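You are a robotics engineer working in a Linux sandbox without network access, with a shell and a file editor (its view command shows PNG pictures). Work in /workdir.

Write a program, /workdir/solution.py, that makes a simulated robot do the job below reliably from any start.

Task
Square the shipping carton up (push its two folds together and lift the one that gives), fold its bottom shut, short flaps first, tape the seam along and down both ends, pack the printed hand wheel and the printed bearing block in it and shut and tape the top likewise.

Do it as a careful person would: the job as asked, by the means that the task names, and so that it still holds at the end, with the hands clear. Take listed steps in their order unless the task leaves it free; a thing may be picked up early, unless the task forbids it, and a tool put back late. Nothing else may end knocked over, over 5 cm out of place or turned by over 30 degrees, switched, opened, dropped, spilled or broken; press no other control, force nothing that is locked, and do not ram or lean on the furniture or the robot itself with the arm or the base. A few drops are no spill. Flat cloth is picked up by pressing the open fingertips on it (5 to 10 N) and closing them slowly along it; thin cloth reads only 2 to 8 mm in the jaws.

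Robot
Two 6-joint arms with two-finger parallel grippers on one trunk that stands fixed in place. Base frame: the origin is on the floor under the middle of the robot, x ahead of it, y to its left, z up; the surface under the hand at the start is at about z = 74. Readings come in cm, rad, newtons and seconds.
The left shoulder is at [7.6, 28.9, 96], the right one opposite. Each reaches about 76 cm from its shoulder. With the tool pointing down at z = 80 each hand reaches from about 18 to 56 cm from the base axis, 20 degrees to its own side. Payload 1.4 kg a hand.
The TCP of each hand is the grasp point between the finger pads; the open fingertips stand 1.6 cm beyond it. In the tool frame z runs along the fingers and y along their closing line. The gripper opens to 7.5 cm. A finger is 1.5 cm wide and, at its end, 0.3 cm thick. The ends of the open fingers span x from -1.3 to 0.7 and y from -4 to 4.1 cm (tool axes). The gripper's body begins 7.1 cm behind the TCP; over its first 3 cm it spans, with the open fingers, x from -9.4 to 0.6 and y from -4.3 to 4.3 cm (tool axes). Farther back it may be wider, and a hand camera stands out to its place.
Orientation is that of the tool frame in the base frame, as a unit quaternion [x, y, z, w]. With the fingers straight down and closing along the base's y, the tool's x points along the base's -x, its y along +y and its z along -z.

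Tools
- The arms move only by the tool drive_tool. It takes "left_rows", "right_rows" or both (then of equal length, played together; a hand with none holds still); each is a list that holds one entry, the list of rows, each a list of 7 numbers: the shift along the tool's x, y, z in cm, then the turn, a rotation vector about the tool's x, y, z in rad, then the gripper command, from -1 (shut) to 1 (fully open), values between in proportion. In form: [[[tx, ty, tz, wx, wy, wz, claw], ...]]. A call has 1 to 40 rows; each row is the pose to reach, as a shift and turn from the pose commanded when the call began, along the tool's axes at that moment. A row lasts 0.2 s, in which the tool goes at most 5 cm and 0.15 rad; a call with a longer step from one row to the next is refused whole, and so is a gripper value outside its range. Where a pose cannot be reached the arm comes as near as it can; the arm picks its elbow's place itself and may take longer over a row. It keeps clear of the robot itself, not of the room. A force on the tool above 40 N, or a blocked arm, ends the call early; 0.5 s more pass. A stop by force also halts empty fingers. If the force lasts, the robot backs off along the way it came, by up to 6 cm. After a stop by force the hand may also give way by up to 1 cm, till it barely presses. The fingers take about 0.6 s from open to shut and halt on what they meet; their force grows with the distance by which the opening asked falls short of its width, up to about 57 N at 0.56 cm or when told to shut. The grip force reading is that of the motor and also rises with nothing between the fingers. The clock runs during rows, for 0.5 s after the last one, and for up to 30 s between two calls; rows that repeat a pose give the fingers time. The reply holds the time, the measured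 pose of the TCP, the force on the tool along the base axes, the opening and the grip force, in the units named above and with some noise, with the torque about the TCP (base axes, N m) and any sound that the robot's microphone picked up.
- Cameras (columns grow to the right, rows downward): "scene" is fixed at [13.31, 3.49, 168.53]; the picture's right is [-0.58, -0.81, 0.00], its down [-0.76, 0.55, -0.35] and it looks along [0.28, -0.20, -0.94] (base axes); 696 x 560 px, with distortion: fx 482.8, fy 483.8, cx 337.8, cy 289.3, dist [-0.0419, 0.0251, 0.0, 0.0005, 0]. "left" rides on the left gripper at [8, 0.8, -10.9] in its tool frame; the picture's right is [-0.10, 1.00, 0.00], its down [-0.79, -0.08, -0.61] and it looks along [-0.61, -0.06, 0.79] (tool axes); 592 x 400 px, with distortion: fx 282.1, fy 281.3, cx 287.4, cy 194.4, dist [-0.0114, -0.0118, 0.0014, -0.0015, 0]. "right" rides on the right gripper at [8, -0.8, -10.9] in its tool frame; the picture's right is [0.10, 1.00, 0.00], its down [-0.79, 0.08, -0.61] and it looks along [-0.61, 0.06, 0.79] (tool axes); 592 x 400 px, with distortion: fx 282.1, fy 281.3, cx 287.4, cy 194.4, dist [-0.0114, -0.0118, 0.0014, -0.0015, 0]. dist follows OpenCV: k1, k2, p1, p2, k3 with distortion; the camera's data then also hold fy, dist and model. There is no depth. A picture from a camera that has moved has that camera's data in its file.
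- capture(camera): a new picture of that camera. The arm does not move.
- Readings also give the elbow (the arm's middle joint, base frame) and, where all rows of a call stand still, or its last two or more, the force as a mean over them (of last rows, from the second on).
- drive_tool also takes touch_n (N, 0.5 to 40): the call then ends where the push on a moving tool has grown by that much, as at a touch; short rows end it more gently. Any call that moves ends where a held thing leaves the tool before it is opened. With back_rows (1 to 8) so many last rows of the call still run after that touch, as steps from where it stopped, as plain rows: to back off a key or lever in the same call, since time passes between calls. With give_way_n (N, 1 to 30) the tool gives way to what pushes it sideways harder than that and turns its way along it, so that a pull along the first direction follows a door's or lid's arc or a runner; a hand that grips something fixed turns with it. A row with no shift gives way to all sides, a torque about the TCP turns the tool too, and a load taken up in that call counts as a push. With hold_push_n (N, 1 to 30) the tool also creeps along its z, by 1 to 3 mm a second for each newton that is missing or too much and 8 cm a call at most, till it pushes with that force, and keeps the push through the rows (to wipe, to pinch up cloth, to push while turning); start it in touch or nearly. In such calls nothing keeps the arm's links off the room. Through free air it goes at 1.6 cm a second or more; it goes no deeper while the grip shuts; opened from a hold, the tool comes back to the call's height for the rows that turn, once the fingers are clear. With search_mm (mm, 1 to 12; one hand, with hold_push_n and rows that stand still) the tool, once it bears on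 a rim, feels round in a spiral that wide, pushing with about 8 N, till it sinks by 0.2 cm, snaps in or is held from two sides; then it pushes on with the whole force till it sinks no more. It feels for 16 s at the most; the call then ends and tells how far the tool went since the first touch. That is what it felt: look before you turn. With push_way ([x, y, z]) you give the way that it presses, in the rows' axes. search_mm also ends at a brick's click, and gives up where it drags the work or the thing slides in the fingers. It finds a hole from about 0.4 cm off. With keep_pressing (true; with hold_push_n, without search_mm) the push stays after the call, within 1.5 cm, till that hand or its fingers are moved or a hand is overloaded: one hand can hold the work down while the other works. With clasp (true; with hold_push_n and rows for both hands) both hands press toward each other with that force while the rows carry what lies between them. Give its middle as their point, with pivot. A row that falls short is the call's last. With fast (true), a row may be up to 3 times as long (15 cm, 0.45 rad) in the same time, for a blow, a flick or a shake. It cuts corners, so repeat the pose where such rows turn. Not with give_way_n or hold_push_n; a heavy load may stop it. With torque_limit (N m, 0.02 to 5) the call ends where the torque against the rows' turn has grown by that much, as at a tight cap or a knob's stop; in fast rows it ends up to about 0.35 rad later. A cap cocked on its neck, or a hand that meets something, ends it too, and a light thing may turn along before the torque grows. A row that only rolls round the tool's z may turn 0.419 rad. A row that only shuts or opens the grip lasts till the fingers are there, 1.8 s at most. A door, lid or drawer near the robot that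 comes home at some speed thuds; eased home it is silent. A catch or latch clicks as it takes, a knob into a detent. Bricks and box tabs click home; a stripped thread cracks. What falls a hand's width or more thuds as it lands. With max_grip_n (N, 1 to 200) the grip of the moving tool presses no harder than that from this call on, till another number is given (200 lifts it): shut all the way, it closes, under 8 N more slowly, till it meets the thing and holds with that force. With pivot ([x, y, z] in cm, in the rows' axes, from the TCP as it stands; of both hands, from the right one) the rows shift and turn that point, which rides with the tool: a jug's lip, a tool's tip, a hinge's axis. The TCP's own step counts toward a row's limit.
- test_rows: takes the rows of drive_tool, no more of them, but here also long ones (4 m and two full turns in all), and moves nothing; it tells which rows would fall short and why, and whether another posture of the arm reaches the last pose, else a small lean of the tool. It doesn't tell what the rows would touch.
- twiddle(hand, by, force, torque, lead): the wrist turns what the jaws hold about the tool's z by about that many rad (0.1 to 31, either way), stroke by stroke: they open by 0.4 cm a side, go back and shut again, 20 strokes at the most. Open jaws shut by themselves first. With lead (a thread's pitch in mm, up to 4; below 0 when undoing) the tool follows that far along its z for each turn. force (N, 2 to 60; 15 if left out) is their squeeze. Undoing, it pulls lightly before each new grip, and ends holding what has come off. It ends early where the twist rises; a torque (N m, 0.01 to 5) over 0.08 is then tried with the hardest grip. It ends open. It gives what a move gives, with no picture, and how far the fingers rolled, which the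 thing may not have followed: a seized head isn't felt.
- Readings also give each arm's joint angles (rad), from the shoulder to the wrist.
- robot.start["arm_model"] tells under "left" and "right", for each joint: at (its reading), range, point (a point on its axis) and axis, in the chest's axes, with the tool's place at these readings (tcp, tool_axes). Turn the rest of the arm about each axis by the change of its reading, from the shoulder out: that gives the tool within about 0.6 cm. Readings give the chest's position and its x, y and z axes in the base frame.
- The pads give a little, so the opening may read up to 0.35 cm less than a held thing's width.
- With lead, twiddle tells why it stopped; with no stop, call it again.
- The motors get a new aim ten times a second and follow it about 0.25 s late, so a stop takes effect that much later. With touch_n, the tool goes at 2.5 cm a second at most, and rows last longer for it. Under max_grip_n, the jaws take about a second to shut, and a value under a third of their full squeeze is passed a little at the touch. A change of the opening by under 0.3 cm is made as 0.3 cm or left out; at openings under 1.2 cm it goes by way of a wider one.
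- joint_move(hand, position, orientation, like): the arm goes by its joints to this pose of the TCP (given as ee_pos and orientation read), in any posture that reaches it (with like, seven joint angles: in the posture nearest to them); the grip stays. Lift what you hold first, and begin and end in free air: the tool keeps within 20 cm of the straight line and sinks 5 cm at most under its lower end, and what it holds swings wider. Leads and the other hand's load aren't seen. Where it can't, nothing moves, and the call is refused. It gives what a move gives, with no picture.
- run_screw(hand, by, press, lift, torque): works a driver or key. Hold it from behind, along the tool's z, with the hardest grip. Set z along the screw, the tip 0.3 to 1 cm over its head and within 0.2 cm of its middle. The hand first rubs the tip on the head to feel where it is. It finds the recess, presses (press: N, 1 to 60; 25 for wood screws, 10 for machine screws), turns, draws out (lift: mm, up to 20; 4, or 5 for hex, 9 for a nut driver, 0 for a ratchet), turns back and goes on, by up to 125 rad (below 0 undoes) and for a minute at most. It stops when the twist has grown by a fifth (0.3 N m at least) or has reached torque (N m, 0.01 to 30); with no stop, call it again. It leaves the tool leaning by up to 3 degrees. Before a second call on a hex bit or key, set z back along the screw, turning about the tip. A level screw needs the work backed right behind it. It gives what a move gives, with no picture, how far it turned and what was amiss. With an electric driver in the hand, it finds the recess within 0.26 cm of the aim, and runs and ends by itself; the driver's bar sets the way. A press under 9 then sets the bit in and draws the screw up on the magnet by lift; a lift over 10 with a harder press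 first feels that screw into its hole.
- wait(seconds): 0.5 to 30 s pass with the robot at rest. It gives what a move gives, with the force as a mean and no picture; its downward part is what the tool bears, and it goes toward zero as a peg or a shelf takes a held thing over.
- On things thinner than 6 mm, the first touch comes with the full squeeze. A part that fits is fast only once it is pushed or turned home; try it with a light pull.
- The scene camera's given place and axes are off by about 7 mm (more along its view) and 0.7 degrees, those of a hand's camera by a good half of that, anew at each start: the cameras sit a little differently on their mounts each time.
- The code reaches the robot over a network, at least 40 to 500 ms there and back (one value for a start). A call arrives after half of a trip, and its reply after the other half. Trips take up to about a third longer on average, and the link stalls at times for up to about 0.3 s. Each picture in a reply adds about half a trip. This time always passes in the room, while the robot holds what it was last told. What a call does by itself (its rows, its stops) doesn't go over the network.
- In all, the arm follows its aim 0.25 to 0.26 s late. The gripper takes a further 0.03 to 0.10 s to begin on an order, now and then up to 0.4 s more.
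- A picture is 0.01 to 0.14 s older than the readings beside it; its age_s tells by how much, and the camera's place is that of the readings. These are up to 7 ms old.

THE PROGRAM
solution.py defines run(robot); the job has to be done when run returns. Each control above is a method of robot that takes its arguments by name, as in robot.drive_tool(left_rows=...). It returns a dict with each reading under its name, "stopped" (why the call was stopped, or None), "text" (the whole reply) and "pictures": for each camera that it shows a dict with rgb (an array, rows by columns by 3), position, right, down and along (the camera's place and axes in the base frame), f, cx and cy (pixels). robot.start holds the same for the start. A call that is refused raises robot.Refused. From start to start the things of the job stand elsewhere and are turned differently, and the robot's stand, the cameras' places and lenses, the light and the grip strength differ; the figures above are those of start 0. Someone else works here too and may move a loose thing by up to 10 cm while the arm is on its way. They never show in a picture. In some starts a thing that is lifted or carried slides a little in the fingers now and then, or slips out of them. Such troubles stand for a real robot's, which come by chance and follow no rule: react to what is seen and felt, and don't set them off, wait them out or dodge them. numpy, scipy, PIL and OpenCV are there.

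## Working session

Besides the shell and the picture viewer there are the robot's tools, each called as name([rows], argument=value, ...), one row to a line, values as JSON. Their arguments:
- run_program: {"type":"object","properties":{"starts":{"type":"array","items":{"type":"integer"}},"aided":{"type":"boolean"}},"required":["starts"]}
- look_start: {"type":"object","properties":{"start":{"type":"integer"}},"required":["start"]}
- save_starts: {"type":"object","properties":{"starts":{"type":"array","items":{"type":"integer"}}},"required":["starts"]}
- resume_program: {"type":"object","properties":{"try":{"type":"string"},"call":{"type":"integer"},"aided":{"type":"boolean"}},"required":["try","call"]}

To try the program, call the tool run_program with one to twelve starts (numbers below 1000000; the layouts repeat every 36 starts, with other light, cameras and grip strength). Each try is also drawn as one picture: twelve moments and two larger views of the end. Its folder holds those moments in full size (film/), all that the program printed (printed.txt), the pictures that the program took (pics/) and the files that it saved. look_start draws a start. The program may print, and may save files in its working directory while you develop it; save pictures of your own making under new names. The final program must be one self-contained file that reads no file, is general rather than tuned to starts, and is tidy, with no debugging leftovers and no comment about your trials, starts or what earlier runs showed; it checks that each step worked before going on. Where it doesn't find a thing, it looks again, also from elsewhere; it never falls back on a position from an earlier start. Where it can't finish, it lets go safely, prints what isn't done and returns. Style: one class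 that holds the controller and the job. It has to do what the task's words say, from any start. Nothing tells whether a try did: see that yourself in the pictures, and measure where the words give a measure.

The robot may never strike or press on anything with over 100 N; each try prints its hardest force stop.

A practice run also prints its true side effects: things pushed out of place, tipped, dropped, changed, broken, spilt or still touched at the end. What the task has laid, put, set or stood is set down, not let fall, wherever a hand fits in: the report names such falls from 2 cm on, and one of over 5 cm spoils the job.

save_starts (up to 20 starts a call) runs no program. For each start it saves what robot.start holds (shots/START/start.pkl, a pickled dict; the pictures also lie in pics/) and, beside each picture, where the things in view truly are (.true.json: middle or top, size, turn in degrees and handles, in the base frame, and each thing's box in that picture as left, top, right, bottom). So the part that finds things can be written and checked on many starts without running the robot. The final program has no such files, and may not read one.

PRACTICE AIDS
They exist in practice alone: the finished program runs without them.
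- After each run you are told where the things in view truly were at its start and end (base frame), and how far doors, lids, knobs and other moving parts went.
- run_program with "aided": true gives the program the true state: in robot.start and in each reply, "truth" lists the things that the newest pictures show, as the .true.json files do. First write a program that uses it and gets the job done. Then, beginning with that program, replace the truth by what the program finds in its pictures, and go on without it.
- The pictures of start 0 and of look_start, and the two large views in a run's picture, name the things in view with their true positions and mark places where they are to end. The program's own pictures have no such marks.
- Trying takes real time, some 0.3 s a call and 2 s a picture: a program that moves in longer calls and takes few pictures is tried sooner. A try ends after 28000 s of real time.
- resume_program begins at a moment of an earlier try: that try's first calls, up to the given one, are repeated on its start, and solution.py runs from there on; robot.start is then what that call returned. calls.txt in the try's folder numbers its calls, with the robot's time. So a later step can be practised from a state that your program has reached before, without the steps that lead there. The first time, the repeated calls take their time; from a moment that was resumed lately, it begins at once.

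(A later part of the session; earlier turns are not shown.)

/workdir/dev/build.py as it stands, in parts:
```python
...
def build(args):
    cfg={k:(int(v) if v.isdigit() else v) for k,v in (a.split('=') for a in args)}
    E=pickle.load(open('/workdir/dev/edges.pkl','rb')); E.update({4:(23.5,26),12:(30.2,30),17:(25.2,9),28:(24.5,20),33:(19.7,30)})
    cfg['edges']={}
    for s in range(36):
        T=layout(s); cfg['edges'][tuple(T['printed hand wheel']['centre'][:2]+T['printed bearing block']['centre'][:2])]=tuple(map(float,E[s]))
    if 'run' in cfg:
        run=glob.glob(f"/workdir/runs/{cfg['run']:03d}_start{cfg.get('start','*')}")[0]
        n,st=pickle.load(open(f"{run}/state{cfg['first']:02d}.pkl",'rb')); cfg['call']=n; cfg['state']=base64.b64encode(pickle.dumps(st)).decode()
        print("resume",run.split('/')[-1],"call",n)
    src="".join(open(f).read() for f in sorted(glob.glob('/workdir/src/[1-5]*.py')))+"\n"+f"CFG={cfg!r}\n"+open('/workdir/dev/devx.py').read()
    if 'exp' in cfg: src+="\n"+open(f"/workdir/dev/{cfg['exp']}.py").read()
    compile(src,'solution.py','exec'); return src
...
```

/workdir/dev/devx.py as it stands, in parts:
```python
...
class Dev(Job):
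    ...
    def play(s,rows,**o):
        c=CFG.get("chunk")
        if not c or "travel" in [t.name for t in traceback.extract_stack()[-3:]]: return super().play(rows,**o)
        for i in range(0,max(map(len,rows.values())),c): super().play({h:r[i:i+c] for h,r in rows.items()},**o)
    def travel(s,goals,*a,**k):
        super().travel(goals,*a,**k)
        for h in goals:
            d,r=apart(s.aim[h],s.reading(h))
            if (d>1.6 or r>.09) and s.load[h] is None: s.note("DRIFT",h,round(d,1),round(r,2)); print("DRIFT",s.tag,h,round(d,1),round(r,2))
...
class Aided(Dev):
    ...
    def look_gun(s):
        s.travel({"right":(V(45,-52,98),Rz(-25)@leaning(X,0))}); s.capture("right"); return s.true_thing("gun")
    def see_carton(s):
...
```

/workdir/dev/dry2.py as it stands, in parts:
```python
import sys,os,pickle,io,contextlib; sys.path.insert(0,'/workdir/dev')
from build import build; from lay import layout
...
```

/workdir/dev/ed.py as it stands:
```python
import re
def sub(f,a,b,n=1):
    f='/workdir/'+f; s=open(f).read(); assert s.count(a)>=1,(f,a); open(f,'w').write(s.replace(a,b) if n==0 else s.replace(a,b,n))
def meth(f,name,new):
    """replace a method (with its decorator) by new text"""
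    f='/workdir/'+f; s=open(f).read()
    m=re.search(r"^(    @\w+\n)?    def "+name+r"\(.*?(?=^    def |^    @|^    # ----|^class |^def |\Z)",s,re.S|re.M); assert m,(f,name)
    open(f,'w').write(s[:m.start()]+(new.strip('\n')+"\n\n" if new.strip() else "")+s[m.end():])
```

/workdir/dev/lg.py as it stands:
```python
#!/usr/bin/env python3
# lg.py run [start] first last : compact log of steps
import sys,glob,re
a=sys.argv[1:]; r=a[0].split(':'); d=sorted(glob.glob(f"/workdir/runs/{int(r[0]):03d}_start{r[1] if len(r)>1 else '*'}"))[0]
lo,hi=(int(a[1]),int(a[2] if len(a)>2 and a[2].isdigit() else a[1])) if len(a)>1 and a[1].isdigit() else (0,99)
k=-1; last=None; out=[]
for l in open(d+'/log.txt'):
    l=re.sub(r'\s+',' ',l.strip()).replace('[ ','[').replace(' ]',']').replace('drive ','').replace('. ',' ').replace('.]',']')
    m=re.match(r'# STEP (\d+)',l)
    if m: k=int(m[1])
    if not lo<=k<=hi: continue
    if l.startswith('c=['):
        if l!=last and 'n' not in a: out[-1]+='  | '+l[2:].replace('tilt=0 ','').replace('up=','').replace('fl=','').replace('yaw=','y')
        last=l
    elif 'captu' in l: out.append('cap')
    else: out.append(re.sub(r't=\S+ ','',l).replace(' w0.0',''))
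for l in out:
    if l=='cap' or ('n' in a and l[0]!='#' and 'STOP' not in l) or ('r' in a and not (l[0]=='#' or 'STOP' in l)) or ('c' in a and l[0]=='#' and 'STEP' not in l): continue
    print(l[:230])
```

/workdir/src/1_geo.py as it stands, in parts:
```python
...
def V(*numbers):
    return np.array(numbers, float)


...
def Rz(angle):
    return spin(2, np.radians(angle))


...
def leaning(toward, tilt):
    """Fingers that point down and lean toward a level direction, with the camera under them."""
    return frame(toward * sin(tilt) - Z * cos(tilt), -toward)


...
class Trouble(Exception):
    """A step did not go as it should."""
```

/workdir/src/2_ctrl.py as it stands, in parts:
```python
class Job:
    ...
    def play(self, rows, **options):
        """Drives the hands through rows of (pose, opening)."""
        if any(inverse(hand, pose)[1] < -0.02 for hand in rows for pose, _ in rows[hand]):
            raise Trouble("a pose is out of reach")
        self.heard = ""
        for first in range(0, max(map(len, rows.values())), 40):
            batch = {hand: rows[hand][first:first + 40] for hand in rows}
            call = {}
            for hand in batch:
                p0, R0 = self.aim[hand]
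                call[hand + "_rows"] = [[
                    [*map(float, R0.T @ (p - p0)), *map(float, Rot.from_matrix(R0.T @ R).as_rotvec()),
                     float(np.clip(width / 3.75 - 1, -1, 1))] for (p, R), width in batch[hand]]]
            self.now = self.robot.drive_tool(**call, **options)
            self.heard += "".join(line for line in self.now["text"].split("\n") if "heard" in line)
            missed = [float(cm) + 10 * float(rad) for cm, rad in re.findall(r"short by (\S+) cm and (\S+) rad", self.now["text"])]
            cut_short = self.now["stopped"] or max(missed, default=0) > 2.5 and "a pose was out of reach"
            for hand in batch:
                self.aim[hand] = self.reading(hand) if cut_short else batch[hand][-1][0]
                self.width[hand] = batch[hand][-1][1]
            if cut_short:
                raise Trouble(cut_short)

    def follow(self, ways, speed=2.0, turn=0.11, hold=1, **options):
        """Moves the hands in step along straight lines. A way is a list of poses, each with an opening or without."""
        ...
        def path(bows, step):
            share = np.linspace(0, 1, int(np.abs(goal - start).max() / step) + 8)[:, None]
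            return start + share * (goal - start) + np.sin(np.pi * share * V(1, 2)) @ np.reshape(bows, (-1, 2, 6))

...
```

resume_program(try="081_start7", call=146, aided=true)

```text
start 7: the program ran to its end; ended at 468 s after 19 calls; force stops 0; side effects: none; picture: runs/087_start7/film.png
truly, at the start (base frame, cm): printed hand wheel middle [23.9, 12.1, 75.5], turned 75.0 degrees; shipping carton inside top [46.7, -5.4, 81.8], turned -179.0 degrees; printed bearing block middle [48.1, 9.4, 75.7], turned -25.0 degrees; red tape gun middle [41.6, -49.1, 76.9], turned 10.0 degrees; stepper driver middle [36.5, -64.0, 75.1], turned 82.0 degrees; stepper driver middle [43.9, -64.0, 75.1], turned -5.0 degrees; stepper driver middle [32.7, -69.5, 75.1], turned -90.0 degrees; stepper driver middle [40.2, -69.5, 75.1], turned -98.0 degrees; stepper driver middle [47.7, -69.5, 75.1], turned 100.0 degrees; fan mount middle [29.2, -86.0, 74.7], turned -90.0 degrees; shipping carton back top flap middle [32.0, -18.6, 75.1], turned to 0.0 degrees (shut 90.0, open 0.0); control unit middle [43.2, -86.0, 78.6], turned -90.0 degrees; shipping carton right top flap middle [29.0, -18.3, 74.4], turned to -0.0 degrees (shut 90.0, open 0.0); shipping carton front top flap middle [47.0, -18.2, 74.2], turned to 0.0 degrees (shut 90.0, open 0.0); shipping carton left top flap middle [50.0, -17.8, 74.8], turned to 0.0 degrees (shut 90.0, open 0.0)
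truly, at the end (base frame, cm): shipping carton middle [38.0, -14.9, 86.4], turned -27.0 degrees; printed hand wheel middle [29.2, 16.6, 75.5], turned 69.0 degrees; shipping carton inside top [41.5, -8.1, 90.6], turned -27.0 degrees; printed bearing block middle [55.2, 15.4, 75.7], turned -16.0 degrees; shipping carton front bottom flap middle [39.4, -12.2, 93.5], turned to 53.3 degrees (shut 90.0, open 0.0); shipping carton left bottom flap middle [35.7, -5.2, 90.5], turned to 94.9 degrees (shut 90.0, open 0.0); shipping carton right bottom flap middle [48.0, -11.3, 90.6], turned to 92.9 degrees (shut 90.0, open 0.0); shipping carton back bottom flap middle [44.3, -4.3, 93.5], turned to 53.3 degrees (shut 90.0, open 0.0); shipping carton left wall middle [32.4, -3.3, 86.4], turned to 87.4 degrees (shut 90.0, open 0.0); shipping carton right wall middle [51.3, -13.2, 86.4], turned to 87.4 degrees (shut 90.0, open 0.0); shipping carton back wall middle [45.7, -1.6, 86.4], turned to 92.6 degrees (shut 90.0, open 0.0); shipping carton back top flap middle [45.7, -1.6, 77.8], turned to -0.0 degrees (shut 90.0, open 0.0); shipping carton left top flap middle [32.3, -3.3, 78.2], turned to -1.3 degrees (shut 90.0, open 0.0); shipping carton right top flap middle [51.3, -13.2, 78.2], turned to 0.2 degrees (shut 90.0, open 0.0); carton leaflet middle [71.6, -20.0, 87.3], turned -90.0 degrees; red tape gun middle [41.6, -49.1, 76.9], turned 10.0 degrees
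truly, parts that move: shipping carton back top flap turns from 90 (shut) to 0 (open) degrees: 0 at the start, -1 to 4.9 on the way, -0 at the end; shipping carton right top flap turns from 90 (shut) to 0 (open) degrees: -0 at the start, -0 to 0.2 on the way, 0.2 at the end; shipping carton front top flap turns from 90 (shut) to 0 (open) degrees: 0 at the start, -1.8 to 2.7 on the way, 1.6 at the end; shipping carton left top flap turns from 90 (shut) to 0 (open) degrees: 0 at the start, -1.3 to 0 on the way, -1.3 at the end; shipping carton front bottom flap turns from 90 (shut) to 0 (open) degrees: 0.9 at the start, 0.9 to 90.4 on the way, 53.3 at the end; shipping carton left bottom flap turns from 90 (shut) to 0 (open) degrees: 95 at the start, 94.9 to 95 on the way, 94.9 at the end; shipping carton left wall turns from 90 (shut) to 0 (open) degrees: 87.9 at the start, 87.4 to 87.9 on the way, 87.4 at the end; shipping carton right bottom flap turns from 90 (shut) to 0 (open) degrees: 92.9 at the start, 92.9 to 92.9 on the way, 92.9 at the end
DONE 8 165 t 468 real 70
```

```bash
cd /workdir && python3 dev/lg.py 87 8 8 | cut -c1-170 | sed 's/ w1\.[0-9]*//g; s/sh=8. 95//'
```

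```text
# STEP 8 fold long
[147] l24 [46.8 1.8 95] F[-4 0.8 -1.4] r24 [36.7 -18.2 98.1] F[-0.9 0.9 -1]  | [42 -8 86.4] -t y152  1 93 -1|-1 1 0 1
# SEEN c=[42 -8 86.4] up=-t yaw=152 tilsh=88 fl=95 1 93 -1|-1 1 0 1 WANT c=[42 -8 86.6] up=-t yaw=152 tilsh=88 fl=90 0|0 0
[149] l7 [45.5 -0.6 95.3] F[3.7 3.9 1.5] r7 [38.5 -14.6 98.3] F[-3.9 -5.2 -0.4]  | [41.9 -8 86.4] -t y152  13 93 5|-1 1 0 1
[150] l3 [45.6 -0.5 95.4] F[0.5 5.9 -0.6] r3 [38.8 -13.8 97.6] F[-5.3 -6.4 1.4]  | [42 -7.8 86.4] -t y152  20 93 5|-1 1 0 2
[151] l3 [45.7 -0.4 95.3] F[5.5 3.1 1.3] r3 [39.4 -12.5 96.7] F[-2.2 -5.8 5.1]  | [42 -7.8 86.4] -t y152  38 93 5|-1 1 0 3
[152] l19 [45.1 -1.3 98.3] F[-1.1 7.4 -0.7] r19 [38.8 -14.9 94.5] F[-3 -5.5 2.4]  | [42 -7.8 86.4] -t y152  23 93 13|-1 0 0 1
[153] l3 [44.5 -2.2 97.6] F[3.6 6.4 3] r3 [38.7 -15.1 94.6] F[-1.4 -5 0]  | [41.9 -8 86.4] -t y153  25 93 22|-1 1 0 1
[154] l3 [43.7 -3.5 96.8] F[5.4 3.5 5] r3 [38.6 -15.2 94.6] F[-2 -3.4 -0.2]  | [41.8 -8.1 86.4] -t y153  24 93 41|-1 2 0 -0
[155] l3 [43.3 -4.1 95.9] F[-1.8 3.9 6.1] r3 [38.4 -15.5 94.5] F[-0.6 -1.2 1.1]  | [41.8 -8.2 86.4] -t y153  20 93 56|-1 3 0 -0
[156] l34 [45.3 -0.8 91.8] F[-1.4 2.8 0.7] r34 [38.8 -14.2 98.8] F[-2.4 -1.6 -0.2]  | [41.6 -8.5 86.4] -t y152  21 93 45|-1 1 0 0
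[157] l2 [45.4 -0.5 92] F[-1.9 1.9 -0.3] r2 [39.1 -13.7 98.3] F[-0.3 -2.2 2.1]  | [41.8 -8.3 86.4] -t y152  26 93 45|-1 1 0 2
[158] l3 [45.5 -0.2 91.9] F[-1.3 0.7 0.3] r3 [39.6 -12.7 97.5] F[-1 -2.7 6]  | [41.9 -8.1 86.4] -t y152  36 93 45|-1 -0 0 3
[159] l3 [45.7 0.1 91.7] F[6.2 -1.1 0.4] r3 [39.9 -12.2 96.3] F[-0.9 -1.3 8.5]  | [42 -7.9 86.4] -t y153  47 93 45|-1 -2 0 5
[160] l40 [43.5 -4.2 93.7] F[-3.2 3.3 11] r40 [39.9 -11.8 93.3] F[0.1 0.3 8.7]  | [41.9 -8.2 86.4] -t y152  90 93 90|-1 1 0 0
[161] l2 [43.4 -4.4 93.6] F[-0.7 1.5 15.7] r2 [40.4 -11.5 93.1] F[-2.7 -1 11.4]  | [41.8 -8.3 86.4] -t y153  90 93 90|-1 2 0 -1
[162] wait t=460.4
[163] l11 [46.3 0.7 98.7] F[-6 0.9 -2.3] r11 [37.4 -16.6 98.4] F[0.4 0.9 -0.2]  | [41.9 -8.2 86.4] -t y152  53 93 53|-1 2 0 -0
[164] l18 [46.6 19.2 86.1] F[0.1 -0.1 0.2]
# SEEN c=[41.9 -8.2 86.4] up=-t yaw=152 tilsh=87 fl=95 53 93 53|-1 2 0 -0 WANT c=[42 -8 86.6] up=-t yaw=152 tilsh=88 fl=90 53|0 0
```

```bash
cd /workdir && grep -h "STOP" runs/0[6-8]*/log.txt | sed 's/.*STOP//' | sed 's/[0-9.]\+/N/g' | sort | uniq -c | sort -rn | head; grep -n "left the tool" runs/081_start27/calls.txt runs/081_start27/log.txt runs/073_start27/log.txt | cut -c1-420 | head; ls runs/081_start27 | head -50 | tr '\n' ' '; du -sh runs; df -h /workdir | tail -1
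```

```text
      4  stopped in row N (left hand): the force on the tool changed by as much as was asked; the commanded pose now lies on the 
      1  stopped in row N (right hand): the held thing left the tool; the commanded pose is now the measured one
      1  stopped in row N (right hand): the force on the tool passed its limit at N N (the readings are from after the stop); t
      1  stopped in row N (right hand): the arm was blocked; the commanded pose is now the measured one
      1  stopped in row N (left hand): the force on the tool passed its limit at N N (the readings are from after the stop); the
      1  stopped in row N (left hand): the force on the tool passed its limit at N N (the readings are from after the stop); th
runs/081_start27/log.txt:770:[327] drive t=835.0 l22 [42.7  5.  91.9] F[-0.3  1.1  1. ] w2.83 r22 [39.7 -7.3 91. ] F[-0.5  0.7  0.5] w2.8  STOP stopped in row 19 (right hand): the held thing left the tool; the commanded pose is now the measured one
calls.txt cap002_scene.pkl cap005_scene.pkl cap006_left.pkl cap010_scene.pkl cap011_right.pkl cap014_left.pkl cap023_left.pkl cap032_scene.pkl cap036_scene.pkl cap038_scene.pkl cap069_scene.pkl cap072_scene.pkl cap086_scene.pkl cap088_scene.pkl cap098_scene.pkl cap100_scene.pkl cap105_scene.pkl cap108_scene.pkl cap115_scene.pkl cap118_scene.pkl cap125_scene.pkl cap127_scene.pkl cap130_scene.pkl cap132_scene.pkl cap137_scene.pkl cap139_right.pkl cap148_right.pkl cap153_scene.pkl cap230_scene.pkl cap232_scene.pkl cap238_scene.pkl cap241_scene.pkl cap254_scene.pkl cap257_left.pkl cap266_left.pkl cap276_scene.pkl cap283_scene.pkl cap285_scene.pkl cap292_scene.pkl cap294_scene.pkl cap297_scene.pkl cap299_scene.pkl cap304_scene.pkl cap307_scene.pkl cap314_scene.pkl cap317_scene.pkl cap324_scene.pkl cap326_scene.pkl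 cap328_scene.pkl 1.4G	runs
/dev/vda        252G  3.0G   79G   4% /
```

```bash
cd /workdir && cat > /tmp/e.py <<'EOF'
import sys; sys.path.insert(0,'/workdir/dev')
from ed import *
sub('src/2_ctrl.py','''            if cut_short:
                raise Trouble(cut_short)
''','''            loosed = re.search(r"row (\\d+) \\((\\w+) hand\\): the held thing left", cut_short or "")
            if loosed and self.load[loosed[2]] is None and self.width[loosed[2]] > 1:
                done = first + int(loosed[1]) - 1
                self.follow({hand: [(*row[done][0], row[done][1])] for hand, row in rows.items()}, hold=0)
                return self.play({hand: row[done:] for hand, row in rows.items()}, **options)
            if cut_short:
                raise Trouble(cut_short)
''')
sub('dev/devx.py','''s.travel({"right":(V(45,-52,98),Rz(-25)@leaning(X,0))})''','''s.travel({"right":(V(42,-50,95),Rz(-25)@leaning(X,20))})''')
EOF
python3 /tmp/e.py; python3 dev/build.py; (LAST=9 timeout 500 python3 dev/dry2.py 17 4 12 2>&1 | tail -8)
```

```text
17 rt6 st 42,-7,-25 45,-9,-25 FAIL 6 fold short call 65: TypeError("can't multiply sequence by non-int of type 'numpy.bool'") @ <lambda>:1314 > fold:990 > fold_way:969
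turns = [("right", half, (0.3, 2.5)), ("left", whole, (0.9, 1.5)), ("right", whole, (0, -1.3))] * fresh 
4 rt6 st 42,-8,-25 44,-8,-19 FAIL 6 fold short call 66: TypeError("can't multiply sequence by non-int of type 'numpy.bool'") @ <lambda>:1314 > fold:990 > fold_way:969
turns = [("right", half, (0.3, 2.5)), ("left", whole, (0.9, 1.5)), ("right", whole, (0, -1.3))] * fresh 
12 rt4 st 43,-7,-25 48,-1,-19 FAIL 6 fold short call 57: TypeError("can't multiply sequence by non-int of type 'numpy.bool'") @ <lambda>:1314 > fold:990 > fold_way:969
turns = [("right", half, (0.3, 2.5)), ("left", whole, (0.9, 1.5)), ("right", whole, (0, -1.3))] * fresh 
```

```bash
cd /workdir && python3 - <<'EOF'
import sys; sys.path.insert(0,'/workdir/dev')
from ed import *
sub('src/4_steps.py','''("right", whole, (0, -1.3))] * fresh''','''("right", whole, (0, -1.3))] if fresh else []''')
EOF
python3 dev/build.py; (timeout 560 python3 dev/dry2.py 17 4 12 20 2>&1 | tail -8 | cut -c1-300)
```

```text
17 rt34 st 42,-7,-25 45,-9,-25 DONE 22 355 t 879 real 40 
4 rt35 st 42,-8,-25 44,-8,-19 DONE 22 356 t 917 real 43 14pack w:lleaf=-0.15 20tape:rleaf=-0.39
12 rt34 st 43,-7,-25 48,-1,-19 DONE 22 350 t 861 real 42 
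20 rt35 st 42,-7,-25 45,-3,-16 DONE 22 365 t 901 real 42 
```

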